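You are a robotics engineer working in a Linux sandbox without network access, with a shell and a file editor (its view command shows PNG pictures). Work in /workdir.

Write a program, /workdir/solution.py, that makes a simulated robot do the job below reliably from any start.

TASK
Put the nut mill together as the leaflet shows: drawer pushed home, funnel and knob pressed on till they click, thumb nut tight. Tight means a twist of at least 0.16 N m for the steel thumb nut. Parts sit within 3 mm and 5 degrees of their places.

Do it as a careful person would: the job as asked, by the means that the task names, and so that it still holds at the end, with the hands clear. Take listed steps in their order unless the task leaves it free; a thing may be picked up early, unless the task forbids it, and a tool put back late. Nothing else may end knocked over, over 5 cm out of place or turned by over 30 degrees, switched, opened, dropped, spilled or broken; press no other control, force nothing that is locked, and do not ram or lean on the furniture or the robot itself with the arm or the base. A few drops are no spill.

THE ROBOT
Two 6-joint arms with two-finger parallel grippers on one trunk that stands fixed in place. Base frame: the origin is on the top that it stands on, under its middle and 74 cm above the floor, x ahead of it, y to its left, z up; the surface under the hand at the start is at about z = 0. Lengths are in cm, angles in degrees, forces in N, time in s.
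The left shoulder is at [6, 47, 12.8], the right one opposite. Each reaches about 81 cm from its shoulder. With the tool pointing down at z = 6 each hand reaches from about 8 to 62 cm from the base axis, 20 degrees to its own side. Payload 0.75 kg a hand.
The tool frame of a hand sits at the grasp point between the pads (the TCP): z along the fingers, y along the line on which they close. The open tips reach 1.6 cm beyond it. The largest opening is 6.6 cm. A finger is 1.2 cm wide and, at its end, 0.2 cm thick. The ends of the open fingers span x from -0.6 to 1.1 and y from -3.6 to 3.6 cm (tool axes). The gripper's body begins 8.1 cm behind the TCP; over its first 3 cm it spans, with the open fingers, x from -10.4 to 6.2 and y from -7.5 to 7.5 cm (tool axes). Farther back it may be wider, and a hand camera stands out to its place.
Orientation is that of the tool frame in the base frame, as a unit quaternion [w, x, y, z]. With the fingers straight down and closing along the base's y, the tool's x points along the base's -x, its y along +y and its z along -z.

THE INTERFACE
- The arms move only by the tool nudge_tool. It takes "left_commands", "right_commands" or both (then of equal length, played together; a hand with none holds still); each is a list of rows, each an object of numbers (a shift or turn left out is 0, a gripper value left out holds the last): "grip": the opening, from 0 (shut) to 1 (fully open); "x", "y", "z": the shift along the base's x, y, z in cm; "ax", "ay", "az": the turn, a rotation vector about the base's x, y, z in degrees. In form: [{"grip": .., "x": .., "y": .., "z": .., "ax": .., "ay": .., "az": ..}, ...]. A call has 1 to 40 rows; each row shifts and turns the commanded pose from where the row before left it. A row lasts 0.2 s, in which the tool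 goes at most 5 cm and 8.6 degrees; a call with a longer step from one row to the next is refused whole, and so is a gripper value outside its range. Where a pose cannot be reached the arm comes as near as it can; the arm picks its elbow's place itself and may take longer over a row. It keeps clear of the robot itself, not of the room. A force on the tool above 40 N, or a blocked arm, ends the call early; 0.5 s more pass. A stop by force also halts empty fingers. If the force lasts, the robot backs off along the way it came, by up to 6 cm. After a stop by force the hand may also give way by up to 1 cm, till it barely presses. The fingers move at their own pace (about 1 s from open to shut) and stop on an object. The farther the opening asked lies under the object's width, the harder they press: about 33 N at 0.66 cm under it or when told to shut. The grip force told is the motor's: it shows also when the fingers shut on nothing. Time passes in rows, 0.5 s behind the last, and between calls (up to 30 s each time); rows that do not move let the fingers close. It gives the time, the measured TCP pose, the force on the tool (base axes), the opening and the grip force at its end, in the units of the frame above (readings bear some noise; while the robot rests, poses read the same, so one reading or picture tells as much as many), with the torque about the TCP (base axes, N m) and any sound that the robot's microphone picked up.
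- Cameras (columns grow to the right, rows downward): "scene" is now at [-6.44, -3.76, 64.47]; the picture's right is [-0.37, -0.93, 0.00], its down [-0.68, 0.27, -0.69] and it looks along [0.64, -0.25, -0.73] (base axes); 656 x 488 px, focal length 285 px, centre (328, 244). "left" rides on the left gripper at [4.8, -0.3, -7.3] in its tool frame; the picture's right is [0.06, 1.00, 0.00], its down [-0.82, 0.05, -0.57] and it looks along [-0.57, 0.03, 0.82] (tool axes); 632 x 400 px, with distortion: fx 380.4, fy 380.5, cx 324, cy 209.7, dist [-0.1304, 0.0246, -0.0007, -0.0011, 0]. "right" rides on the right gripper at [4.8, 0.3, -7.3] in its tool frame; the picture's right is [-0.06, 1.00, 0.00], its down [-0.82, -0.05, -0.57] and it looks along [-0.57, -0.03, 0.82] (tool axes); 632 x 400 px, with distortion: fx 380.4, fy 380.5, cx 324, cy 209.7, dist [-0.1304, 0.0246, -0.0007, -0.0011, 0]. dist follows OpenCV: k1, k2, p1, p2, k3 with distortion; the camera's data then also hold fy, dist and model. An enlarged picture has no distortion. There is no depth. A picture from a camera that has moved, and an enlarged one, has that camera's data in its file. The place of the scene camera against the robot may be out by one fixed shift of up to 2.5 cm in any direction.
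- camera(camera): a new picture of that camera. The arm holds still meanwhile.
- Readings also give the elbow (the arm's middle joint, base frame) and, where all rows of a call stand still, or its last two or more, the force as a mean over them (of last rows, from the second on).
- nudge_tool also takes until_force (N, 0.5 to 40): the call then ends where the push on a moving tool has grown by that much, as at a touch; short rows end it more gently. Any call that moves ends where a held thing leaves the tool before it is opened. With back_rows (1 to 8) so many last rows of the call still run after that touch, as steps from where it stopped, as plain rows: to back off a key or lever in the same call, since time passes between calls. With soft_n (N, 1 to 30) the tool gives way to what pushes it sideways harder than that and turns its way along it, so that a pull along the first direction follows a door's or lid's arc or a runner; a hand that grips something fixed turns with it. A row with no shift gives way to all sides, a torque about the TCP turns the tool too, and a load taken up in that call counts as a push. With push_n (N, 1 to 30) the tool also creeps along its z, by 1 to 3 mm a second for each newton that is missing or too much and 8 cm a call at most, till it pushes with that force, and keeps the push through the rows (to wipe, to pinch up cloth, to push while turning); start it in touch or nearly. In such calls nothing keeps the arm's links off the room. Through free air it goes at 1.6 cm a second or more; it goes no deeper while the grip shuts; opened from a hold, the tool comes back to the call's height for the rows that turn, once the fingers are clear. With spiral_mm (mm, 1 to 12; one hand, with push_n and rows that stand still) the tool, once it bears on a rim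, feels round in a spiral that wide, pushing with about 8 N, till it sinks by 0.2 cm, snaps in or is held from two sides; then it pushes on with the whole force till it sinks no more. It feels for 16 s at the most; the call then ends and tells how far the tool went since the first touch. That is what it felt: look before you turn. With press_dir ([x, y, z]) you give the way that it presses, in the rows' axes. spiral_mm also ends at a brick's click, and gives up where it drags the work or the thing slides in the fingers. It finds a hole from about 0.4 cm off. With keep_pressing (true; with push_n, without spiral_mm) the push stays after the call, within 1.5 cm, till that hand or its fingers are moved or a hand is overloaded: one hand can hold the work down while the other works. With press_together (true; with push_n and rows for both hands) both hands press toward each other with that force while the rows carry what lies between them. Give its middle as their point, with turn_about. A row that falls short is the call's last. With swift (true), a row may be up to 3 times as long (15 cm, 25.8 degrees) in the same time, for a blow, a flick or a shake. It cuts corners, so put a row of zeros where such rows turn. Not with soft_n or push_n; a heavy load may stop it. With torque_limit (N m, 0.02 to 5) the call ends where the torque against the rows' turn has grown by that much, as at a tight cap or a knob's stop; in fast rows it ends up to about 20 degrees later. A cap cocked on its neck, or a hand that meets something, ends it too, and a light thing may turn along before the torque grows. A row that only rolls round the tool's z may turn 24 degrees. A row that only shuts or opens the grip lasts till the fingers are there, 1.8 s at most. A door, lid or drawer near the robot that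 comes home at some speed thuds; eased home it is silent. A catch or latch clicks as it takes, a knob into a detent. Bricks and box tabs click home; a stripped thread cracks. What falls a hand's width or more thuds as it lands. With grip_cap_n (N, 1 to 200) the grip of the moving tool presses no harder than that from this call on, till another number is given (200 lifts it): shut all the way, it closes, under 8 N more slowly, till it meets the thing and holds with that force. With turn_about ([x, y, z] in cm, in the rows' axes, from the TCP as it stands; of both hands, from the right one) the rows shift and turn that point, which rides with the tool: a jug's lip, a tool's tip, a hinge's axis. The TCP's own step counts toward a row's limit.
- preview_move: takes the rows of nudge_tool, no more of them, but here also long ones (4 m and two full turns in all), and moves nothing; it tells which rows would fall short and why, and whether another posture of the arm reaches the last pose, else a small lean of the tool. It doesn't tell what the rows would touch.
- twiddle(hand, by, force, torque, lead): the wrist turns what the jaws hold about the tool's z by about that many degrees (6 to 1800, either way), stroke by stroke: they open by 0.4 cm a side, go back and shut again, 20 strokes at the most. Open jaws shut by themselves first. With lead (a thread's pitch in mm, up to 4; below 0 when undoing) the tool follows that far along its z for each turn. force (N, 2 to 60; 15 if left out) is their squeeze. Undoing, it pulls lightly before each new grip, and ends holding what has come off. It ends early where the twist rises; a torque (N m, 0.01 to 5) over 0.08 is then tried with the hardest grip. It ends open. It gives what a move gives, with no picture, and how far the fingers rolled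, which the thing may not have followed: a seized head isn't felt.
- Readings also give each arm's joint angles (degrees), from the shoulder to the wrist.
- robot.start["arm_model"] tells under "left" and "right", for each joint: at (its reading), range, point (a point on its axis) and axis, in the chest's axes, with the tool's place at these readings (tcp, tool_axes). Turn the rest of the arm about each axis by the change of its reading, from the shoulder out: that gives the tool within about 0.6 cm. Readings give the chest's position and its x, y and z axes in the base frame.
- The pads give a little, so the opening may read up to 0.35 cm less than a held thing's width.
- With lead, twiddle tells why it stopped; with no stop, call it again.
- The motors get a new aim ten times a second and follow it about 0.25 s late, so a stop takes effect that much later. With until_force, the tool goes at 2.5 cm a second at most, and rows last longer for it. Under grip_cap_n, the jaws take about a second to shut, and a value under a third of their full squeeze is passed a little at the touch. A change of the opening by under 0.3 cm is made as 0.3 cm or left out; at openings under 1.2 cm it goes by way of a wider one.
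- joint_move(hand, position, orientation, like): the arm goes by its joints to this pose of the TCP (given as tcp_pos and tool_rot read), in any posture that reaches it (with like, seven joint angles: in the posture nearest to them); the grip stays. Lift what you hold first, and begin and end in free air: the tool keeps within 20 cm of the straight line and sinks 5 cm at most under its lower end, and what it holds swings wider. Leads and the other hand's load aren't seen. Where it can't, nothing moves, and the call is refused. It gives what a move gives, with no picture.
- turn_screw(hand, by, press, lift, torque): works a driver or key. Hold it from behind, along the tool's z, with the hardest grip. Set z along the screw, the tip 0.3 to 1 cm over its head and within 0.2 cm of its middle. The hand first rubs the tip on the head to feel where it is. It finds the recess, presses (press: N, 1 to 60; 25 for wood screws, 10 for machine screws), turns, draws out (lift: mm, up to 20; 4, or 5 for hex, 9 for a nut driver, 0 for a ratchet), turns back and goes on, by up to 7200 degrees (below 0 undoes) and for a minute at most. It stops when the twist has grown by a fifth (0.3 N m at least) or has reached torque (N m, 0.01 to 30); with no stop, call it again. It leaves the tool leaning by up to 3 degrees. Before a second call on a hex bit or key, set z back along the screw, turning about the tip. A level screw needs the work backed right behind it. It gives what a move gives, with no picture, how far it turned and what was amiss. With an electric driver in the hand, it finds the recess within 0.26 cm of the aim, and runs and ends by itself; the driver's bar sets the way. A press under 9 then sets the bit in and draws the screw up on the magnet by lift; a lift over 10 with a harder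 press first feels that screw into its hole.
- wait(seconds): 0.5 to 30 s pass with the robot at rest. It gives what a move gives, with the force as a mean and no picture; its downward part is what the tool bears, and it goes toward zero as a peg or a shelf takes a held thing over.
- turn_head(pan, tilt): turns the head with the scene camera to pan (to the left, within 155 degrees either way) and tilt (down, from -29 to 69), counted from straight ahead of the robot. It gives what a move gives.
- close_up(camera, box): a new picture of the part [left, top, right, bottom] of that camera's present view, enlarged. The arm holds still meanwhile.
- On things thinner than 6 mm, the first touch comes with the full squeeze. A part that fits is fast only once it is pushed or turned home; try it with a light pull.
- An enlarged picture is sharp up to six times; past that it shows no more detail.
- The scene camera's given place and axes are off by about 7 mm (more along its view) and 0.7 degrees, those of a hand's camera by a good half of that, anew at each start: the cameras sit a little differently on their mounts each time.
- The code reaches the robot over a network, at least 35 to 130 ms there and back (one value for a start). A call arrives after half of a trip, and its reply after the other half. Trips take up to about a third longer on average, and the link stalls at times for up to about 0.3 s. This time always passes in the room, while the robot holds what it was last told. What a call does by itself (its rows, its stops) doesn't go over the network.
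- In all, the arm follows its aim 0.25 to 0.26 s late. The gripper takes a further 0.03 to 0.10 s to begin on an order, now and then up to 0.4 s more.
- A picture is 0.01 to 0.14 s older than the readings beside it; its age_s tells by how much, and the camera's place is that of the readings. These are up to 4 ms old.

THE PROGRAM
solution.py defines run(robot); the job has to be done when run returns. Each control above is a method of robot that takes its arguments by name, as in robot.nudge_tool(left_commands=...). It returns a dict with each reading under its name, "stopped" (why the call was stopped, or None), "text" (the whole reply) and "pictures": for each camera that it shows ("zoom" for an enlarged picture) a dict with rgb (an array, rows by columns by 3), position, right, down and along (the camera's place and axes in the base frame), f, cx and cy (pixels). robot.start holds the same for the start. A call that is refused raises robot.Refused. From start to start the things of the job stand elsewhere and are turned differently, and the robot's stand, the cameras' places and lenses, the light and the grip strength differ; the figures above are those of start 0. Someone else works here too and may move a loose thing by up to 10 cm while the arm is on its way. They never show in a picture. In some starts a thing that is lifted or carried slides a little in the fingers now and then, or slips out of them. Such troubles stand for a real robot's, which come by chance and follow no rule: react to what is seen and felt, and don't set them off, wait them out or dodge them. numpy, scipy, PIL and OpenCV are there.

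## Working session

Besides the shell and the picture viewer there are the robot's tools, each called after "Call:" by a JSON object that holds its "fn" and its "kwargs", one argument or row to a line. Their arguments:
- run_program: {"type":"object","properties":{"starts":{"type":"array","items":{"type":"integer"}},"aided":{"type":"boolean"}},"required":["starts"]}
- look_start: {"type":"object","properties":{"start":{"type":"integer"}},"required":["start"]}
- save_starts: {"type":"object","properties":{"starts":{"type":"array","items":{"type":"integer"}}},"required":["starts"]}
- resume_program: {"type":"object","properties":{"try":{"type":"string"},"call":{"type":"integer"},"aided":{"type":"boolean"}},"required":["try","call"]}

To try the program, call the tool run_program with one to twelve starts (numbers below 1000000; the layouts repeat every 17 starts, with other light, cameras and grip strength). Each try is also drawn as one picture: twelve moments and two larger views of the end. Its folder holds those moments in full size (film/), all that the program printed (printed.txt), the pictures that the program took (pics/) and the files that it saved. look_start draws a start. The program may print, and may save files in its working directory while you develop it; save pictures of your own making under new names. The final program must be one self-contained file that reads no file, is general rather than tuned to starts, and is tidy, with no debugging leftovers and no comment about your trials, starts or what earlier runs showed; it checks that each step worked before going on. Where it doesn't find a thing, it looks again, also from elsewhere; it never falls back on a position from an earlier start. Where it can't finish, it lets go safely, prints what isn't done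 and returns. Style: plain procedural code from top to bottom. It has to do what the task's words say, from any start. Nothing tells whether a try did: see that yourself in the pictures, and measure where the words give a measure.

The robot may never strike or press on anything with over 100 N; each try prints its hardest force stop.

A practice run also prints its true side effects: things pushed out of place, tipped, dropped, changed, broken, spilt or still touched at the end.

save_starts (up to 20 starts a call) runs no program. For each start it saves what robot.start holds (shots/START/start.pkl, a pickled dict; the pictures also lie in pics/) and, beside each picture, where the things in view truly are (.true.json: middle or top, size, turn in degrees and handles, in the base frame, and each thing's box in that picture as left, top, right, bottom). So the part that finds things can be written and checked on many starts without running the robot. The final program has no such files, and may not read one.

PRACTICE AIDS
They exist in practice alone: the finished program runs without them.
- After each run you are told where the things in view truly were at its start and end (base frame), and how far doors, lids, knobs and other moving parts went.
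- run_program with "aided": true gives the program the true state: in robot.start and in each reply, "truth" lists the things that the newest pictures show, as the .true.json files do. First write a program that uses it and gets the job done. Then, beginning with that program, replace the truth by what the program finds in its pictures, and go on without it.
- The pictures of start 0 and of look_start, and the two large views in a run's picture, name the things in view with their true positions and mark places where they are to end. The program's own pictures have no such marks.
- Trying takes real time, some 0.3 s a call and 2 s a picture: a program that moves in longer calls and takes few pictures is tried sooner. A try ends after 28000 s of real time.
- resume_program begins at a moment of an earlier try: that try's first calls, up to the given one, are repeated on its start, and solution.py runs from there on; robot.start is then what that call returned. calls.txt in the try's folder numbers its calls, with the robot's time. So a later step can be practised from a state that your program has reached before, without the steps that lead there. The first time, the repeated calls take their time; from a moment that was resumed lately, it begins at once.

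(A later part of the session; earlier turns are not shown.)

```bash
cd /workdir; cat src/a_head.py src/b_solid.py src/c_view.py
```

```text
"""Assemble the nut mill: drawer, bush, ring, cone, funnel, crank, washer, thumb nut, knob.

Lengths are in cm and poses are 4x4 matrices. Every part is described by a small
solid model whose edges are fitted to the pictures.
"""
import itertools
from types import SimpleNamespace

import cv2
import numpy as np
from scipy import ndimage
from scipy.optimize import least_squares
from scipy.spatial import KDTree
from scipy.spatial.transform import Rotation


# ---------------------------------------------------------------- geometry

def frame(at=(0, 0, 0), rot=None):
    pose = np.eye(4)
    pose[:3, 3] = at
    if rot is not None:
        pose[:3, :3] = rot
    return pose


def shift(x=0.0, y=0.0, z=0.0):
    return frame((x, y, z))


def turn(x=0.0, y=0.0, z=0.0):
    """The pose that turns by this rotation vector, in degrees."""
    return frame(rot=cv2.Rodrigues(np.radians([float(x), float(y), float(z)]))[0])


def motion(step):
    """Six numbers (shift, rotation vector in degrees) as a pose."""
    return shift(*step[:3]) @ turn(*step[3:])


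def numbers(pose):
    return np.r_[pose[:3, 3], Rotation.from_matrix(pose[:3, :3]).as_rotvec(degrees=True)]


def inverse(pose):
    return frame(-pose[:3, :3].T @ pose[:3, 3], pose[:3, :3].T)


def moved(pose, points):
    return np.asarray(points, float) @ pose[:3, :3].T + pose[:3, 3]


def unit(vectors):
    return vectors / (np.linalg.norm(vectors, axis=-1, keepdims=True) + 1e-12)


def dot(a, b):
    return np.sum(a * b, axis=-1)


def wrap(angle, period=360.0):
    return (angle + period / 2) % period - period / 2


def heading(pose):
    return np.degrees(np.arctan2(pose[1, 0], pose[0, 0]))


def lean(pose):
    return np.degrees(np.arccos(np.clip(pose[2, 2], -1, 1)))


def pose_gap(one, other):
    """The distance between two poses, with ten degrees counted as a centimetre."""
    return np.linalg.norm(numbers(inverse(one) @ other) * [1, 1, 1, 0.1, 0.1, 0.1])


def standing(x, y, yaw=0.0, z=0.0):
    return shift(x, y, z) @ turn(z=yaw)


# ---------------------------------------------------------------- solid models
# An edge sample is a row: point, tangent, the normals of the two faces that meet
# there, the radius of the rounding, and its weights as an outline and as a crease.

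def edge_rows(points, tangent, first, second, *rest):
    columns = [np.broadcast_to(part, points.shape) for part in (points, tangent, first, second)]
    return np.hstack(columns + [np.tile(rest, (len(points), 1))])


def box_edges(low, high, side, step, *rest):
    rows, axes = [], np.eye(3)
    for along in range(3):
        a, b = (along + 1) % 3, (along + 2) % 3
        count = max(2, round((high[along] - low[along]) / step))
        for sa, sb in itertools.product((-1, 1), repeat=2):
            points = np.zeros((count, 3))
            points[:, along] = np.linspace(low[along], high[along], count + 2)[1:-1]
            points[:, a] = high[a] if sa > 0 else low[a]
            points[:, b] = high[b] if sb > 0 else low[b]
            first = sa * axes[a] * (1 if a == 2 else side)
            second = sb * axes[b] * (1 if b == 2 else side)
            if side > 0 or along == 2 or (sa if a == 2 else sb) > 0:
                rows.append(edge_rows(points, axes[along], first, second, *rest))
    return np.vstack(rows)


def block(x, y, z, step=0.3, rounding=0.0, outline=1.0, crease=0.0, pocket=None, inner=1.0):
    """A box, with an optional box-shaped pocket that is open upward."""
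    low, high = np.array([x, y, z], float).T
    rows = box_edges(low, high, 1, step, rounding, outline, crease)
    if pocket is not None:
        pocket = np.array(pocket, float).T
        rows = np.vstack([rows, box_edges(*pocket, -1, step, rounding, inner * outline, inner * crease)])
    return SimpleNamespace(kind='block', low=low, high=high, pocket=pocket, rows=rows, place=np.eye(4))


def lathe(profile, step=0.15, place=None, outline=1.0, crease=1.0, sides=1.0, slot=0.0):
    """A turned solid. The profile (radius, height) runs up the outside and down the inside."""
    profile = np.array(profile, float)
    run = np.roll(profile, -1, 0) - profile
    normals = unit(np.c_[run[:, 1], -run[:, 0]])
    rows = []
    for (radius, z), before, after in zip(profile, np.roll(normals, 1, 0), normals):
        if radius > 0:
            angles = np.linspace(0, 2 * np.pi, 4 * round(radius * 1.6 / step + 1), endpoint=False)
            out = np.c_[np.cos(angles), np.sin(angles), 0 * angles]
            first, second = (out * n[0] + [0, 0, n[1]] for n in (before, after))
            sharp = crease * (before @ after < 0.8 and before[0] * after[1] > before[1] * after[0])
            rows.append(edge_rows(out * radius + [0, 0, z], np.cross([0, 0, 1], out),
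                                  first, second, 0.0, outline, sharp))
    rows = np.vstack(rows)
    return SimpleNamespace(kind='lathe', profile=profile, run=run, normals=normals, step=step, sides=sides,
                           slot=slot, rows=rows[np.abs(rows[:, 0]) >= slot],
                           place=np.eye(4) if place is None else place)


def wire(points, weight=1.0):
    """An edge that is drawn through these points and hides nothing."""
    points = np.asarray(points, float)
    rows = edge_rows(points, unit(np.gradient(points, axis=0)), 0.0, 0.0, 0.0, weight, weight)
    return SimpleNamespace(kind='wire', rows=rows, place=np.eye(4))


def circle(radius, z, step=0.05, weight=1.0):
    angles = np.arange(0, 2 * np.pi, step / radius)
    return wire(np.c_[radius * np.cos(angles), radius * np.sin(angles), z + 0 * angles], weight)


def screen(*corners):
    """A triangle that hides what lies behind it and has no edges of its own."""
    return SimpleNamespace(kind='screen', corners=np.array(corners, float), place=np.eye(4))


def placed(shape, pose):
    return [SimpleNamespace(**{**vars(solid), 'place': pose @ solid.place}) for solid in shape]


def side_lines(solid, eye):
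    """Where the sight lines graze the flanks of a turned solid."""
    rows = []
    for (radius, z), run, normal in zip(solid.profile, solid.run, solid.normals):
        if normal[0] > 0.05:
            cosine = (radius - normal[1] * (eye[2] - z) / normal[0]) / (np.hypot(*eye[:2]) + 1e-9)
            share = np.linspace(0, 1, round(np.hypot(*run) / solid.step) + 3)[1:-1, None]
            for side in (-1, 1):
                angle = np.arctan2(eye[1], eye[0]) + side * np.arccos(np.clip(cosine, -1, 1))
                out, up = np.array([np.cos(angle), np.sin(angle), 0]), np.array([0, 0, 1.0])
                along, face = out * run[0] + up * run[1], out * normal[0] + up * normal[1]
                weight = solid.sides * (abs(cosine) < 0.98 and abs(radius * out[0]) >= solid.slot)
                rows.append(edge_rows(out * radius + up * z + share * along, unit(along),
                                      face, face, 0.0, weight, weight))
    return rows


def slab_span(low, high, origin, ray):
    ray = np.where(np.abs(ray) < 1e-9, 1e-9, ray)
    one, two = (low - origin) / ray, (high - origin) / ray
    return np.maximum(np.minimum(one, two).max(1), 0), np.minimum(np.maximum(one, two).min(1), 1)


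def blocks_sight(solid, points, eye):
    """Which of the points the solid hides from the eye (both in its shape's frame)."""
    back = inverse(solid.place)
    origin = moved(back, points)
    ray = moved(back, eye) - origin
    if solid.kind == 'screen':
        corner, (one, two) = solid.corners[0], solid.corners[1:] - solid.corners[0]
        basis = np.linalg.inv([one, two, np.cross(one, two)])
        origin, ray = (origin - corner) @ basis, ray @ basis
        t = -origin[:, 2] / (ray[:, 2] + 1e-12)
        u, v = (origin[:, :2] + t[:, None] * ray[:, :2]).T
        return (t > 0) & (t < 1) & (u >= 0) & (v >= 0) & (u + v <= 1)
    if solid.kind == 'block':
        enter, leave = slab_span(solid.low, solid.high, origin, ray)
        hit = enter < leave
        if solid.pocket is not None:
            first, last = slab_span(solid.pocket[0] - 1e-3, solid.pocket[1] + 1e-3, origin, ray)
            hit &= (first > enter) | (last < leave)
        return hit
    hit = np.zeros(len(origin), bool)
    for (radius, z), (wider, higher) in zip(solid.profile, solid.run):
        if radius == 0 and wider == 0:
            continue
        higher = higher if abs(higher) > 1e-3 else 1e-3
        r0, r1 = radius + wider / higher * (origin[:, 2] - z), wider / higher * ray[:, 2]
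        a = dot(ray[:, :2], ray[:, :2]) - r1 * r1
        b = dot(origin[:, :2], ray[:, :2]) - r0 * r1
        square = b * b - a * (dot(origin[:, :2], origin[:, :2]) - r0 * r0)
        for sign in (-1, 1):
            t = (-b + sign * np.sqrt(np.maximum(square, 0))) / (a + 1e-12)
            share = (origin[:, 2] + t * ray[:, 2] - z) / higher
            hit |= ((square > 0) & (t > 0) & (t < 1) & (share >= 0) & (share <= 1)
                    & (np.abs(origin[:, 0] + t * ray[:, 0]) >= solid.slot))
    return hit


def hidden(things, points, eye):
    """Which points lie behind one of the things, given as (shape, pose)."""
    mask = np.zeros(len(points), bool)
    for shape, pose in things:
        back = inverse(pose)
        local, local_eye = moved(back, points), moved(back, eye)
        for solid in shape:
            if solid.kind != 'wire':
                mask |= blocks_sight(solid, local, local_eye)
    return mask


def all_edges(shape, eye):
    """Points, tangents, weights and probes (just off the surface) of a shape's edges."""
    found = []
    for solid in shape:
        local = moved(inverse(solid.place), eye)
        rows = np.vstack([solid.rows] + (side_lines(solid, local) if solid.kind == 'lathe' else []))
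        point, tangent, first, second = (rows[:, i:i + 3] for i in (0, 3, 6, 9))
        rounding, outline, crease = rows[:, 12:].T
        sight, between = local - point, unit(first + second)
        faces = (dot(first, sight) > -1e-6).astype(int) + (dot(second, sight) > -1e-6)
        across = unit(np.cross(tangent, sight))
        across *= np.sign(dot(across, between))[:, None]
        outward = np.where(faces[:, None] == 1, across, between)
        seen = point + rounding[:, None] * (outward - between / (dot(between, first)[:, None] + 1e-9))
        found.append((moved(solid.place, seen), tangent @ solid.place[:3, :3].T,
                      outline * (faces == 1) + crease * (faces == 2),
                      moved(solid.place, point + 0.02 * (between + unit(sight)))))
    return [np.concatenate(column) for column in zip(*found)]


def surface_points(shape, spacing=0.45):
    """A thin cloud of points on a shape, for keeping the hands off it."""
    clouds = []
    for solid in shape:
        rows = [solid.rows]
        if solid.kind == 'lathe':
            for angle in range(0, 180, 10):
                rows += side_lines(solid, 1e3 * turn(z=angle)[:3, 0])
        clouds.append(moved(solid.place, np.vstack(rows)[:, :3]))
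    cloud = np.vstack(clouds)
    cloud = cloud[np.argsort(-cloud[:, 2])]
    return cloud[np.unique(np.round(cloud / spacing), axis=0, return_index=True)[1]]

# ---------------------------------------------------------------- pictures

def make_view(picture):
    rotation = Rotation.from_matrix(np.c_[picture['right'], picture['down'], picture['along']])
    rgb = np.asarray(picture['rgb'], np.float32)
    return SimpleNamespace(
        rgb=rgb, soft=cv2.GaussianBlur(rgb, (0, 0), 1.0), size=np.array(rgb.shape[1::-1]),
        pose=frame(picture['position'], rotation.as_matrix()), blockers=[],
        free=np.ones(rgb.shape[:2], np.float32),
        focal=np.array([picture['f'], picture.get('fy', picture['f'])]),
        centre=np.array([picture['cx'], picture['cy']]) - 0.5, dist=picture.get('dist'))


def pixels(view, points, camera=None):
    local = moved(inverse(view.pose if camera is None else camera), points)
    flat = np.clip(local[..., :2] / np.maximum(local[..., 2:], 1e-3), -1.6, 1.6)
    if view.dist is not None:
        k1, k2, p1, p2, k3 = view.dist
        x, y = flat[..., 0], flat[..., 1]
        r2 = x * x + y * y
        gain = 1 + r2 * (k1 + r2 * (k2 + r2 * k3))
        flat = np.stack([x * gain + 2 * p1 * x * y + p2 * (r2 + 2 * x * x),
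                         y * gain + p1 * (r2 + 2 * y * y) + 2 * p2 * x * y], -1)
    return flat * view.focal + view.centre


def in_picture(view, spots, margin=4):
    return np.all((spots > margin) & (spots < view.size - 1 - margin), axis=-1)


def colours(image, spots):
    """The image's values at these spots, interpolated."""
    grid = np.asarray(spots, np.float32).reshape(len(spots), -1, 2)
    values = cv2.remap(image, grid, None, cv2.INTER_LINEAR, borderMode=cv2.BORDER_REPLICATE)
    return values.reshape(spots.shape[:-1] + image.shape[2:])


def visible_edges(view, shape, pose, gap=3.0):
    """The edge samples of a shape that this view should show, some pixels apart."""
    eye = view.pose[:3, 3]
    point, tangent, weight, probe = all_edges(shape, moved(inverse(pose), eye))
    spots = pixels(view, moved(pose, point))
    index = np.flatnonzero((weight > 0) & in_picture(view, spots))
    index = index[~hidden([(shape, pose)] + view.blockers, moved(pose, probe[index]), eye)]
    index = index[np.unique(np.round(spots[index] / gap) @ [1, 10000], return_index=True)[1]]
    along = unit(pixels(view, moved(pose, point[index] + 0.01 * tangent[index])) - spots[index])
    return SimpleNamespace(view=view, index=index, point=point[index], weight=weight[index],
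                           spots=spots[index], normal=along[:, ::-1] * [1, -1])


def find_edges(edges, reach):
    """Along each sample's normal: the offsets and clearness of the three best colour steps."""
    offsets = np.arange(-reach - 2, reach + 3.0)
    along = edges.normal[:, ::-1] * [1, -1]
    line = edges.spots[:, None] + offsets[:, None] * edges.normal[:, None]
    strip = sum(colours(edges.view.soft, line + side * along[:, None]) for side in (-2, 0, 2)) / 3
    step = np.linalg.norm(strip[:, 2:] - strip[:, :-2], axis=2)
    before, peak, after = step[:, :-2], step[:, 1:-1], step[:, 2:]
    clear = peak / (peak + 6 + 0.08 * strip[:, 2:-2].mean(2))
    clear *= (peak > before) & (peak >= after) & (peak > 0.25 * peak.max(1, keepdims=True))
    clear = np.clip((clear - 0.2) / 0.6, 0, 1)
    where = offsets[2:-2] + 0.5 * (before - after) / np.minimum(before - 2 * peak + after, -1e-6)
    best = np.argsort(-clear, axis=1)[:, :3]
    edges.offsets, edges.clear = np.take_along_axis(where, best, 1), np.take_along_axis(clear, best, 1)


def misfit(edges, spots, spread):
    """For each sample, the distance to the likeliest colour step and the trust in it."""
    miss = dot(spots - edges.spots, edges.normal)[:, None] - edges.offsets
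    trust = edges.clear / (1 + (miss / spread) ** 2) ** 2
    pick = np.arange(len(miss)), trust.argmax(1)
    return miss[pick], trust[pick]


def fit_shape(views, shape, pose, slack, reaches=(10, 5, 3), about=None, first=None):
    """Refine an expected pose on the edges in the views, beginning at the pose `first`.

    slack is the doubt along and about the axes of the frame `about` (else the shape's own).
    The result's support is the share of the shape's edges that the pictures bear out.
    """
    slack, free, probe = np.asarray(slack, float), np.flatnonzero(slack), 1e-3
    about = pose if about is None else about
    local = inverse(about) @ pose
    result = SimpleNamespace(pose=pose if first is None else first, support=0.0, count=0)
    state = numbers(inverse(about) @ result.pose @ inverse(local))
    prior = np.diag(slack[free] ** -2.0)
    for reach in reaches:
        sets = [visible_edges(view, shape, result.pose) for view in views]
        sets = [edges for edges in sets if len(edges.point) > 5]
        if not sets:
            break
        for edges in sets:
            find_edges(edges, reach)
        weight = np.concatenate([edges.weight for edges in sets])
        normal = np.concatenate([edges.normal for edges in sets])
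        for spread in np.geomspace(reach / 2, max(reach / 5, 0.8), 4):
            poses = [about @ motion(state + nudge) @ local for nudge in [0, *(probe * np.eye(6)[free])]]
            spots = [[pixels(edges.view, moved(each, edges.point)) for edges in sets] for each in poses]
            miss, trust = np.hstack([misfit(edges, at, spread) for edges, at in zip(sets, spots[0])])
            slope = np.stack([dot(np.vstack(at) - np.vstack(spots[0]), normal) / probe for at in spots[1:]], 1)
            pull = slope.T * trust * weight / (4 * spread ** 2)
            result.know = pull @ slope + prior
            state[free] -= np.linalg.solve(result.know, pull @ miss + prior @ state[free])
        result.pose, result.count = about @ motion(state) @ local, len(weight)
        result.support = np.sum(weight * (np.abs(miss) < 1.5) * (trust > 0.02)) / weight.sum()
    return result


def best_fit(fits):
    return max(fits, key=lambda fit: fit.support, default=SimpleNamespace(pose=None, support=0.0, count=0))


def edge_field(view, shrink):
    """Per pixel of a reduced picture, the direction of the colour step as a doubled angle."""
    small = cv2.resize(view.rgb, None, fx=1 / shrink, fy=1 / shrink, interpolation=cv2.INTER_AREA)
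    small = cv2.GaussianBlur(small, (0, 0), 0.8)
    gx, gy = (cv2.Sobel(small, cv2.CV_32F, *order, scale=0.25) for order in ((1, 0), (0, 1)))
    field = np.dstack([dot(gx, gx) - dot(gy, gy), 2 * dot(gx, gy)])
    power = dot(gx, gx) + dot(gy, gy)
    field /= (power + (6 + 0.1 * small.mean(2)) ** 2)[..., None]
    field *= cv2.resize(view.free, field.shape[1::-1])[..., None]
    return cv2.GaussianBlur(field, (0, 0), 1.0)


def slide_search(view, shape, poses, radius, shrink=2, keep=3):
    """Slide each pose's outline over the picture: the best (score, pose, pixel shift) found."""
    reach = int(radius / shrink) + 1
    field = np.pad(edge_field(view, shrink), ((reach, reach), (reach, reach), (0, 0)))
    found = []
    for pose in poses:
        edges = visible_edges(view, shape, pose, gap=2.0 * shrink)
        score = np.zeros((2 * reach + 1, 2 * reach + 1), np.float32)
        nx, ny = edges.normal.T
        cells = np.round((edges.spots + 0.5) / shrink - 0.5).astype(int)
        for (x, y), a, b in zip(cells, edges.weight * (nx * nx - ny * ny), edges.weight * 2 * nx * ny):
            window = field[y:y + 2 * reach + 1, x:x + 2 * reach + 1]
            score += float(a) * window[..., 0] + float(b) * window[..., 1]
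        score /= edges.weight.sum() + 5
        rows, columns = np.nonzero(score >= cv2.dilate(score, np.ones((5, 5))))
        for i in np.argsort(-score[rows, columns])[:keep]:
            found.append((score[rows[i], columns[i]], pose, shrink * np.array([columns[i] - reach, rows[i] - reach])))
    return sorted(found, key=lambda item: -item[0])[:keep]
```

```bash
cd /workdir; cat src/d_parts.py src/e_arm.py
```

```text
# ---------------------------------------------------------------- the mill and its parts
# The mill's frame lies on the table under the shaft, with x toward the mill's back.

SHAFT_TOP = 18.5
SHAFT = [lathe([(0, 7.47), (0.4, 7.47), (0.4, 18.28), (0.29, SHAFT_TOP), (0, SHAFT_TOP)], step=0.06)]
COLLAR = [lathe([(3.295, 7.47), (3.295, 9.43), (2.91, 9.43), (2.91, 7.47)], step=0.1, slot=0.7, crease=0.3)]
MILL = [block((-14.8, 6.98), (-7.5, 7.5), (0, 1.36), rounding=0.27),
        block((-5.81, 5.81), (-6.01, 6.01), (6.02, 7.47), rounding=0.18,
              pocket=((-2, 2), (-2, 2), (6.3, 7.47)), inner=0),
        block((-5.45, 5.49), (4.64, 5.59), (1.36, 6.02), rounding=0.1),
        block((-5.45, 5.49), (-5.59, -4.64), (1.36, 6.02), rounding=0.1),
        block((4.7, 5.49), (-4.64, 4.64), (1.36, 6.02), outline=0)] + COLLAR + SHAFT
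MILL_POINTS = surface_points(MILL)

SHAPES = {
    'drawer': [block((-0.73, 0), (-5.4, 5.4), (0, 4.5), step=0.15, rounding=0.15, crease=0.3),
               block((0, 10.11), (-4.48, 4.48), (0, 4.32), step=0.15, rounding=0.1, crease=0.3,
                     pocket=((0.575, 9.6), (-3.97, 3.97), (0.5, 4.32))),
               lathe([(0, 0.73), (0.52, 0.73), (0.52, 1.85), (0.97, 1.85), (0.97, 2.74), (0.87, 2.84), (0, 2.84)],
                     step=0.08, place=shift(z=2.5) @ turn(y=-90))],
    'bush': [lathe([(0.457, 0), (0.755, 0), (0.805, 0.05), (0.805, 0.95), (0.755, 1), (0.457, 1)], step=0.04)],
    'ring': [lathe([(1.89, 0), (2.82, 0), (2.82, 3), (2.44, 3)], step=0.08),
             block((2.7, 3.26), (-0.42, 0.42), (0.38, 2.01), step=0.08, crease=1),
             block((-3.26, -2.7), (-0.42, 0.42), (0.38, 2.01), step=0.08, crease=1)],
    'cone': [lathe([(0, 0), (1.73, 0), (1.11, 2.83), (1.11, 7.24), (0, 7.24)], step=0.08, sides=0.5),
             block((-0.69, 0.69), (-0.69, 0.69), (7.24, 8.66), step=0.06, rounding=0.06, crease=0.5),
             circle(0.47, 8.66)],
    'funnel': [lathe([(3.5, 0), (3.82, 0), (3.82, 3.4), (5.82, 6.43), (5.55, 6.43), (3.45, 3.35),
                      (2.37, 3.35), (2.37, 3.1), (3.5, 3.1)], step=0.12)],
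    'crank': [block((-1.48, 1.48), (-1.48, 1.48), (0, 1.39), step=0.08, rounding=0.06, crease=0.5,
                    pocket=((-0.77, 0.77), (-0.77, 0.77), (0, 1.39))),
              block((1.48, 9.6), (-0.88, 0.88), (0, 0.99), step=0.1, rounding=0.08, crease=0.3),
              lathe([(0, 0.99), (0.38, 0.99), (0.38, 2.09), (0.28, 2.24), (0, 2.24)], step=0.05, place=shift(8.53))],
    'washer': [lathe([(0.453, 0), (1.25, 0), (1.3, 0.05), (1.3, 0.75), (1.25, 0.8), (0.453, 0.8)], step=0.04)],
    'nut': [lathe([(0.433, 0), (1, 0), (1, 0.4), (1.47, 0.4), (1.47, 1.6), (0.433, 1.6)], step=0.04)],
    'knob': [lathe([(0, 0), (0.88, 0), (0.88, 0.85), (1.25, 1.5), (1.35, 2.13), (1.25, 2.73), (0.85, 3.1), (0, 3.1)],
                   step=0.05, crease=0)]}
POINTS = {name: surface_points(shape) for name, shape in SHAPES.items()}

# Per part, in the leaflet's order: its place on the mill and the turn after which it looks the same
# (0 if it is round). Then three heights above its place: where it clears the shaft or pin, where
# it enters its close fit, and below which it is surely in that fit.
PIN = shift(8.53, 0, 0.99)
DROOP = shift(1.1) @ turn(y=4) @ shift(-1.1)
SEATS = {'drawer': shift(-5.53, 0, 1.36), 'bush': shift(z=6.7), 'ring': standing(0, 0, 90, 7.47),
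         'cone': shift(z=7.7), 'funnel': shift(z=7.47), 'crank': standing(0, 0, -90, 14.94),
         'washer': shift(z=16.36), 'nut': shift(z=17.2), 'knob': standing(0, 0, -90, 14.94) @ DROOP @ PIN}
PERIOD = {'drawer': 360, 'bush': 0, 'ring': 180, 'cone': 90, 'funnel': 0, 'crank': 360,
          'washer': 0, 'nut': 0, 'knob': 0}
ENTRY = {name: SHAFT_TOP - seat[2, 3] for name, seat in SEATS.items()} | {'drawer': 0.0, 'knob': 1.25}
GATE = ENTRY | {'ring': 1.96, 'funnel': 1.96, 'crank': 1.42}
ENTERED = {'bush': 10.5, 'ring': 0.6, 'cone': 8.0, 'funnel': 0.9, 'crank': 0.6, 'washer': 1.3, 'nut': 1.05, 'knob': 0.6}


# ---------------------------------------------------------------- the gripper and its grasps

FULL_OPENING = 6.6
TIP = 1.45
PAD_MIDDLE = 0.28
PADS = shift(PAD_MIDDLE, 0, TIP - 0.5)


def finger_edges(width):
    """The straight outlines that the fingers show to their own camera."""
    lines = [((0.59, 0, 1.37), (-0.06, 0, 1.37), 12), ((-0.16, 0.005, 1.24), (-2.06, 0.537, -3.95), 60),
             ((0.9, 0.205, 1.27), (1.45, 1.484, -1.55), 50)]
    return [wire((np.linspace(a, b, count) + [0, width / 2, 0]) * [1, side, 1])
            for a, b, count in lines for side in (-1, 1)]


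def finger_screens(width):
    """What the fingers hide from their own camera."""
    near, outer, far = (0.78, -0.03, 1.48), (0.98, 0.2, 1.48), (-0.3, -0.03, 1.48)
    notch, bump, root = (2.2, 0.42, -4.35), (2.8, 0.48, -4.95), (2.6, 0.5, -6.8)
    heel, flank, beside = (-3.0, 0.7, -6.8), (2.1, 2.9, -4.35), (2.8, 5, -4.95)
    corners = [(near, far, heel), (near, heel, notch), (notch, heel, root), (notch, root, bump),
               (near, outer, flank), (near, flank, notch), (bump, beside, root), (beside, (2.6, 5, -6.8), root)]
    return [screen(*(np.add(each, [0, width / 2, 0]) * [1, side, 1])) for each in corners for side in (-1, 1)]


def hand_hulls(width):
    """Tapered boxes that enclose the hand: x0, x1, y0, y1, z at the back and at the front."""
    half = width / 2
    hulls = [[(-3, 3, -7.6, 7.6, -12), (-3, 3, -7.6, 7.6, -8.1)],
             [(-10.6, -3, -1.8, 1.8, -14), (-10.6, -3, -1.8, 1.8, -8.1)],
             [(2, 9.5, -2.6, 2.6, -15), (2, 7.5, -2.4, 2.4, -6.2)],
             [(-4, 4, -4, 4, -24), (-4, 4, -4, 4, -12)]]
    for (back, front) in [((-1.8, 1.6, 0.45, 2.3, -3.2), (-0.25, 0.9, 0, 0.2, 1.55)),
                          ((-2.8, 3.0, 0.6, 4.1, -8.1), (-1.8, 2.6, 0.45, 2.4, -3.2))]:
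        hulls.append([(x0, x1, half + y0, half + y1, z) for x0, x1, y0, y1, z in (back, front)])
        hulls.append([(x0, x1, -half - y1, -half - y0, z) for x0, x1, y0, y1, z in (back, front)])
    return np.array(hulls, float)


def pinch(point, width, depth, yaw, tilt=0.0, roll=0.0, spare=1.6, pad=PAD_MIDDLE, cost=0.0, approach=2.0):
    """A grasp: the tool's pose in the part's frame, with the tips `depth` past the point."""
    pose = turn(z=yaw) @ shift(*point) @ turn(x=roll) @ turn(y=180 + tilt) @ shift(-pad, 0, depth - TIP)
    return SimpleNamespace(pose=pose, width=width, opening=min(width + spare, FULL_OPENING),
                           cost=cost + abs(tilt) / 15, approach=approach + depth - 0.5)


def flipped(grasp):
    """The same hold with the hand turned half way round."""
    half_turn = shift(PAD_MIDDLE) @ turn(z=180) @ shift(-PAD_MIDDLE)
    return SimpleNamespace(**{**vars(grasp), 'pose': grasp.pose @ half_turn})


def grasps(name, fitting):
    """The holds in which a part can be fitted, or the wider choice for just carrying it."""
    round_about = range(0, 360, 15)
    tilts = (0,) if fitting else (0, -15, 15, -30, 30, -45, 45)
    if name == 'drawer':
        holds = [pinch((side, 0.08, 3.4), 1.3, 1.0, -90, tilt) for side in (-2.3, 2.3) for tilt in tilts]
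        if not fitting:
            holds += [pinch((5, side, 3.4), 0.5, 1.0, 0, tilt, cost=1) for side in (-4.22, 4.22) for tilt in tilts]
            holds += [pinch((0, 9.85, 3.4), 0.5, 1.0, -90, tilt, cost=2) for tilt in tilts]
        return holds + [flipped(hold) for hold in holds]
    if name == 'funnel':
        holds = [pinch((0, 5.15, 5.62), 0.25, 0.9, yaw, tilt, roll=-34) for yaw in round_about for tilt in tilts]
        return holds + [flipped(hold) for hold in holds]
    if name == 'crank':
        holds = [pinch((0, 0, 0.8), 2.96, 0.55 - abs(tilt) / 150, 0, tilt) for tilt in tilts]
        if not fitting:
            holds += [pinch((3.2, 0, 0.65), 1.76, 0.4 - abs(tilt) / 150, 0, tilt) for tilt in tilts]
        return holds + [flipped(hold) for hold in holds]
    if name == 'cone':
        return [pinch((0, 0, 6.0), 2.22, 0.8, yaw, tilt, approach=4.0)
                for yaw in round_about for tilt in {*tilts, -15, 15}]
    height, width, depth = {'bush': (0.6, 1.61, 0.35), 'ring': (2.5, 5.64, 0.35), 'washer': (0.55, 2.6, 0.33),
                            'nut': (1.0, 2.94, 0.7), 'knob': (2.13, 2.7, 0.6)}[name]
    pad = 0.0 if fitting and name == 'nut' else PAD_MIDDLE
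    return [pinch((0, 0, height), width, depth - abs(tilt) / 150, yaw, tilt, pad=pad)
            for yaw in round_about for tilt in tilts]


# ---------------------------------------------------------------- the arms
# Angles are waist, shoulder, elbow, forearm roll, wrist pitch and wrist roll. The motors' readings
# are off by arm.offsets, which is measured on the mill; all poses here are the true ones.

UPPER_ARM, ELBOW_OFFSET, FOREARM, HAND = 30.0, 5.955, 30.0, 19.97
JOINT_LOW = np.array([-120, -98, 27, -100, 15, -166])
JOINT_HIGH = np.array([120, 66, 172, 100, 121, 166])
JOINT_PLAY = np.array([0.14, 0.4, 0.18, 0.1, 0.12, 0.1])
REST = np.array([0.0, -18, 88, 0, 108, 0])
HAND_LIMIT, ELBOW_LIMIT = 57.5, 52.0
ROBOT = [lathe([(0, 0), (5, 0), (5, 1), (3, 1), (3, 56), (0, 56)], step=1.5)] + [
    solid for y in (-47, 47) for solid in (
        lathe([(0, 0), (10.8, 0), (10.8, 2), (0, 2)], step=1.5, place=shift(6, y)),
        lathe([(0, 2), (7.5, 2), (7.5, 9), (5.5, 15), (0, 15)], step=1.5, place=shift(6, y)),
        block((-20, 0), (y - 6, y + 6), (0, 8), step=1.5))]
ROBOT_POINTS = surface_points(ROBOT, 1.5)


class Trouble(Exception):
    """A step did not go as it should."""


def pose_of(reply, hand):
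    w, x, y, z = reply[hand + '_tool_rot']
    return frame(reply[hand + '_tcp_pos'], Rotation.from_quat([x, y, z, w]).as_matrix())


def make_arm(job, hand):
    start = job.robot.start
    lens = make_view(start['pictures'][hand])
    mount = inverse(pose_of(start, hand)) @ lens.pose
    return SimpleNamespace(job=job, hand=hand, lens=lens, base=np.eye(4),
                           shoulder=np.array([6, 47 if hand == 'left' else -47, 12.82]),
                           offsets=np.zeros(6), lead=np.zeros(6), given_mount=mount, mount=mount,
                           sightings=[], finger_fit=None, held=None, grip=None, grasp=None, fitting=False, failed=[])


def other_arm(arm):
    return arm.job.left if arm is arm.job.right else arm.job.right


def links(arm, angles):
    """The frames of the forearm (at the elbow) and of the tool, by the motors' reckoning."""
    waist, shoulder, elbow, twist, pitch, roll = angles
    forearm = shift(*arm.shoulder) @ turn(z=waist) @ turn(y=shoulder) @ shift(ELBOW_OFFSET, 0, UPPER_ARM) @ turn(y=elbow)
    return forearm, forearm @ shift(z=FOREARM) @ turn(z=twist) @ turn(y=pitch) @ turn(z=roll) @ shift(z=HAND)


def link_angles(arm, pose):
    """The joint angles for a tool pose, with the arm stretched toward it if it is too far."""
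    x, y, z = pose[:3, 3] - HAND * pose[:3, 2] - arm.shoulder
    out, upper = np.hypot(x, y), np.hypot(UPPER_ARM, ELBOW_OFFSET)
    span = min(np.hypot(out, z), upper + FOREARM - 0.1)
    rise = np.arctan2(out, z) - np.arccos((upper ** 2 + span ** 2 - FOREARM ** 2) / (2 * upper * span))
    bend = np.pi - np.arccos((upper ** 2 + FOREARM ** 2 - span ** 2) / (2 * upper * FOREARM))
    waist, crook = np.degrees(np.arctan2(y, x)), np.arctan2(ELBOW_OFFSET, UPPER_ARM)
    wrist = (turn(z=waist) @ turn(y=np.degrees(rise + bend)))[:3, :3].T @ pose[:3, :3]
    return np.r_[waist, np.degrees([rise - crook, bend + crook, np.arctan2(wrist[1, 2], wrist[0, 2]),
                                    np.arccos(np.clip(wrist[2, 2], -1, 1)), np.arctan2(wrist[2, 1], -wrist[2, 0])])]


def angles_for(arm, pose):
    return link_angles(arm, inverse(arm.base) @ pose) - arm.offsets


def pose_at(arm, angles):
    return arm.base @ links(arm, angles + arm.offsets)[1]


def angles_now(arm):
    return link_angles(arm, pose_of(arm.job.reply, arm.hand))


def tool(arm):
    return pose_at(arm, angles_now(arm))


def opening(arm):
    return arm.job.reply[arm.hand + '_gripper_width']


def in_range(arm, angles):
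    return (np.all((JOINT_LOW <= angles) & (angles <= JOINT_HIGH))
            and abs(links(arm, angles)[0][1, 3]) < ELBOW_LIMIT)


def play_rows(arm, path, may_stop=False, **options):
    """Move on from where the arm is through these joint angles, one row each.

    A joint only follows once its aim leads it by its play, so the aim jumps where a joint turns round.
    """
    aims, lead, last = [angles_now(arm)], arm.lead, angles_now(arm)
    for angles in path:
        moving = np.abs(angles - last) > 0.04
        lead, last = np.where(moving, np.sign(angles - last) * JOINT_PLAY, lead), np.where(moving, angles, last)
        aims.append(angles + lead - arm.lead)
    poses = [links(arm, angles)[1] for angles in aims + aims[-1:]]
    rows = [dict(zip(('x', 'y', 'z', 'ax', 'ay', 'az'),
                     map(float, np.r_[new[:3, 3] - old[:3, 3], numbers(new @ inverse(old))[3:]])))
            for old, new in zip(poses, poses[1:])]
    for first in range(0, len(rows), 40):
        call(arm.job, 'nudge_tool', **{arm.hand + '_commands': rows[first:first + 40]}, **options)
        if arm.job.reply['stopped']:
            arm.lead = np.zeros(6)
            if 'left the tool' in arm.job.reply['stopped']:
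                arm.held = None
            elif may_stop:
                return False
            raise Trouble(f"the {arm.hand} arm was stopped: {arm.job.reply['stopped']}")
    arm.lead = np.clip(lead + path[-1] - angles_now(arm), -JOINT_PLAY, JOINT_PLAY)
    return True


def call(job, control, **arguments):
    """Use a control and keep its readings, and whether it was heard to click."""
    try:
        reply = getattr(job.robot, control)(**arguments)
    except job.robot.Refused as refusal:
        raise Trouble(f'{control} was refused: {refusal}') from None
    job.reply = {**job.reply, **reply}
    heard = ' '.join(line for line in reply['text'].splitlines() if line.startswith('heard'))
    job.clicks += 'click' in heard or 'snap' in heard
    return reply


def set_opening(arm, width, **options):
    call(arm.job, 'nudge_tool', **{arm.hand + '_commands': [{'grip': float(np.clip(width / FULL_OPENING, 0, 1))}]},
         **options)


def between(start, goal, share):
    """The pose part of the way along the straight line."""
    rotation = turn(*share * numbers(goal @ inverse(start))[3:])[:3, :3] @ start[:3, :3]
    return frame(start[:3, 3] + share * (goal[:3, 3] - start[:3, 3]), rotation)


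def glide(arm, goal, step=1.5, **options):
    """Go along the straight line to a pose, `step` a row."""
    start = tool(arm)
    count = 1 + int(max(np.linalg.norm(goal[:3, 3] - start[:3, 3]) / step,
                        np.linalg.norm(numbers(goal @ inverse(start))[3:]) / 5))
    path = [angles_for(arm, between(start, goal, (i + 1) / count)) for i in range(count)]
    return play_rows(arm, path, **options)


def settle(arm, goal, point=(0, 0, TIP), aside=0.05, height=0.2, tries=16):
    """Work against the joints' friction till this point of the tool is where the goal has it."""
    aim = moved(tool(arm), point)
    for left in range(tries, -1, -1):
        now, angles = tool(arm), angles_now(arm)
        miss = moved(goal, point) - moved(now, point)
        sideways, turned = np.hypot(*miss[:2]), np.linalg.norm(numbers(goal @ inverse(now))[3:])
        if abs(miss[2]) < height and turned < 1.0 and sideways < max(aside, 0.2):
            if sideways < aside:
                return True
            wrist = moved(now, (0, 0, -HAND))
            lever = moved(now, point) - wrist
            swing = turn(*np.degrees(np.cross(lever, miss * [1, 1, 0]) / dot(lever, lever)))
            step = angles_for(arm, shift(*wrist) @ swing @ shift(*-wrist) @ now) - angles
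        else:
            step = angles_for(arm, goal) - angles
        if not left or np.linalg.norm(aim - moved(now, point)) > 1.3:
            break
        angles += np.clip(step, -2, 2)
        aim += moved(pose_at(arm, angles), point) - moved(now, point)
        play_rows(arm, [angles])
    return False


def force(arm):
    return np.array(arm.job.reply[arm.hand + '_wrist_force'])


def advance(arm, goal, way, step, loose=0.0, ease=0.6):
    """Step along `way` to a pose, within `loose` of the line; False where something holds the tool back.

    The joints are soft, so how far the tool falls behind is a measure of its push: some 15 N a centimetre.
    Of that push the share `ease` is taken off again at a stop.
    """
    behind = 0.0
    for _ in range(80):
        now = tool(arm)
        left = (goal - now)[:3, 3] @ way
        if left < 0.08:
            return True
        on_line, stride = shift(*-left * way) @ goal, min(step, left + 0.05)
        share = max(0.0, 1 - loose / (pose_gap(now, on_line) + 1e-6))
        glide(arm, shift(*stride * way) @ between(now, on_line, share), 0.5)
        behind = max(0.0, behind + stride - (tool(arm) - now)[:3, 3] @ way)
        push = -force(arm) @ way
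        if behind + 0.05 * push > 0.85 and (push > 8 or behind > 1.4):
            break
    glide(arm, shift(*-ease * behind * way) @ tool(arm))
    return False


# ---------------------------------------------------------------- keeping clear of things

FOREARM_HULL = np.array([[(-3.5, 3.5, -4, 4, 0), (-3.5, 3.5, -4, 4, FOREARM)]], float)


def obstacles(job, without=None):
    clouds = [moved(pose, POINTS[name])
              for name, pose in job.place.items() if name != without]
    return np.vstack(clouds + [moved(job.mill, MILL_POINTS), job.clutter])


def hull_distance(hulls, points):
    """The least distance from the points to the hulls; below zero if one lies inside."""
    if not len(points):
        return np.inf
    back, front = hulls[:, :1], hulls[:, 1:]
    share = np.clip((points[:, 2] - back[..., 4]) / (front[..., 4] - back[..., 4]), 0, 1)
    x0, x1, y0, y1 = np.moveaxis(back[..., :4] + share[..., None] * (front - back)[..., :4], -1, 0)
    x, y, z = points.T
    gaps = np.stack([np.maximum(x0 - x, x - x1), np.maximum(y0 - y, y - y1),
                     np.maximum(back[..., 4] - z, z - front[..., 4])])
    return np.min(np.linalg.norm(np.maximum(gaps, 0), axis=0) + np.minimum(gaps.max(0), 0))


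def loaded_hulls(arm):
    """The hand's hulls as it is now, with a box round what it holds."""
    hulls = hand_hulls(opening(arm))
    if arm.held is None:
        return hulls
    cloud = moved(arm.grip, POINTS[arm.held])
    (x0, y0, z0), (x1, y1, z1) = cloud.min(0), cloud.max(0)
    return np.concatenate([hulls, [[(x0, x1, y0, y1, z0), (x0, x1, y0, y1, z1)]]])


def clearance(arm, angles, hulls, points, low=False):
    """How far the hand and forearm keep from the points and, unless working low, from the table."""
    if not in_range(arm, angles):
        return -np.inf
    forearm, pose = (arm.base @ each for each in links(arm, angles + arm.offsets))
    corners = moved(pose, hulls[..., [[0, 2, 4], [0, 3, 4], [1, 2, 4], [1, 3, 4]]].reshape(-1, 3))
    if np.abs(corners[:, 1]).max() > HAND_LIMIT or (low and corners[:, 2].min() < -0.05):
        return -np.inf
    local = moved(inverse(pose), points)
    near = (np.abs(local[:, :2]).max(1) < 16) & (local[:, 2] < hulls[..., 4].max() + 4)
    high = points[:, 2] > min(forearm[2, 3], pose[2, 3] - HAND * pose[2, 2]) - 8
    return min(4.0, 4.0 if low else corners[:, 2].min(), hull_distance(hulls, local[near]),
               hull_distance(FOREARM_HULL, moved(inverse(forearm), points[high])))


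def raised(arm, angles, height):
    """Joint angles that take the tool up to this height, as nearly as the arm can."""
    pose = pose_at(arm, angles)
    pose = shift(z=max(0.0, height - pose[2, 3])) @ pose
    inward = unit((arm.shoulder - pose[:3, 3]) * [1, 1, 0])
    for _ in range(30):
        if link_angles(arm, pose)[2] > 35:
            break
        pose = shift(*inward) @ pose
    higher = angles_for(arm, pose)
    higher[5] = angles[5] + wrap(higher[5] - angles[5])
    return np.clip(higher, JOINT_LOW, JOINT_HIGH)


def joint_line(arm, start, goal, step=3.0, swing=6.2):
    """Rows from one set of joint angles to another, slow at both ends."""
    poses = [links(arm, each)[1] for each in np.linspace(start, goal, 9)]
    pace = max(max(np.linalg.norm(b[:3, 3] - a[:3, 3]) / step, np.linalg.norm(numbers(inverse(a) @ b)[3:]) / swing)
               for a, b in zip(poses, poses[1:]))
    steps = np.r_[0.4, np.ones(int(8 * pace)), 0.6, 0.25]
    return list(start + np.outer(np.cumsum(steps) / steps.sum(), goal - start))


def path_is_clear(arm, path, hulls, points, margin):
    """Whether the rows keep a margin from things, or near their ends as much as those do."""
    ends = [angles_now(arm), path[-1]]
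    rooms = [max(clearance(arm, np.clip(end, JOINT_LOW, JOINT_HIGH), hulls, points), -1.0) - 0.3 for end in ends]
    for angles in path:
        away = [pose_gap(pose_at(arm, end), pose_at(arm, angles)) for end in ends]
        need = min(margin, *(room + 0.2 * max(0.0, gone - 4) for room, gone in zip(rooms, away)))
        if away[0] > 2 and clearance(arm, angles, hulls, points) < need:
            return False
    return True


def plan_path(arm, goal):
    """A clear path to these joint angles: direct if it can be, else over the top of things."""
    start, hulls, points = angles_now(arm), loaded_hulls(arm), obstacles(arm.job)
    routes = [[]]
    for height in (12, 18, 24, 29, 34):
        up, down = raised(arm, start, height), raised(arm, goal, height)
        routes += [[up], [down], [up, down]]
    routes += [[up, np.r_[up[0], REST[1:]], np.r_[down[0], REST[1:]], down]]
    for margin, step in ((3.0, 3.0), (1.2, 1.5)):
        for route in routes:
            stops = [start, *route, goal]
            path = [row for a, b in zip(stops, stops[1:]) if np.abs(b - a).max() > 0.01
                    for row in joint_line(arm, a, b, step)] + [goal]
            if path_is_clear(arm, path, hulls, points, margin):
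                return path
    raise Trouble(f'the {arm.hand} arm has no clear way')


def travel(arm, goal, **options):
    """Go by a clear path to a pose."""
    play_rows(arm, plan_path(arm, angles_for(arm, goal)), **options)


def stand_back(arm):
    """Take the arm to its own side, out of the scene camera's sight."""
    hulls, points = loaded_hulls(arm), obstacles(arm.job)
    inward = -np.sign(arm.shoulder[1])
    rests = [REST + (inward * waist, 0, 0, 0, 0, roll) for waist in (0, 12) for roll in (0, 90, -90)]
    rest = max(rests, key=lambda angles: clearance(arm, angles, hulls, points))
    if np.abs(angles_now(arm) - rest)[:5].max() > 3:
        play_rows(arm, plan_path(arm, rest))
```

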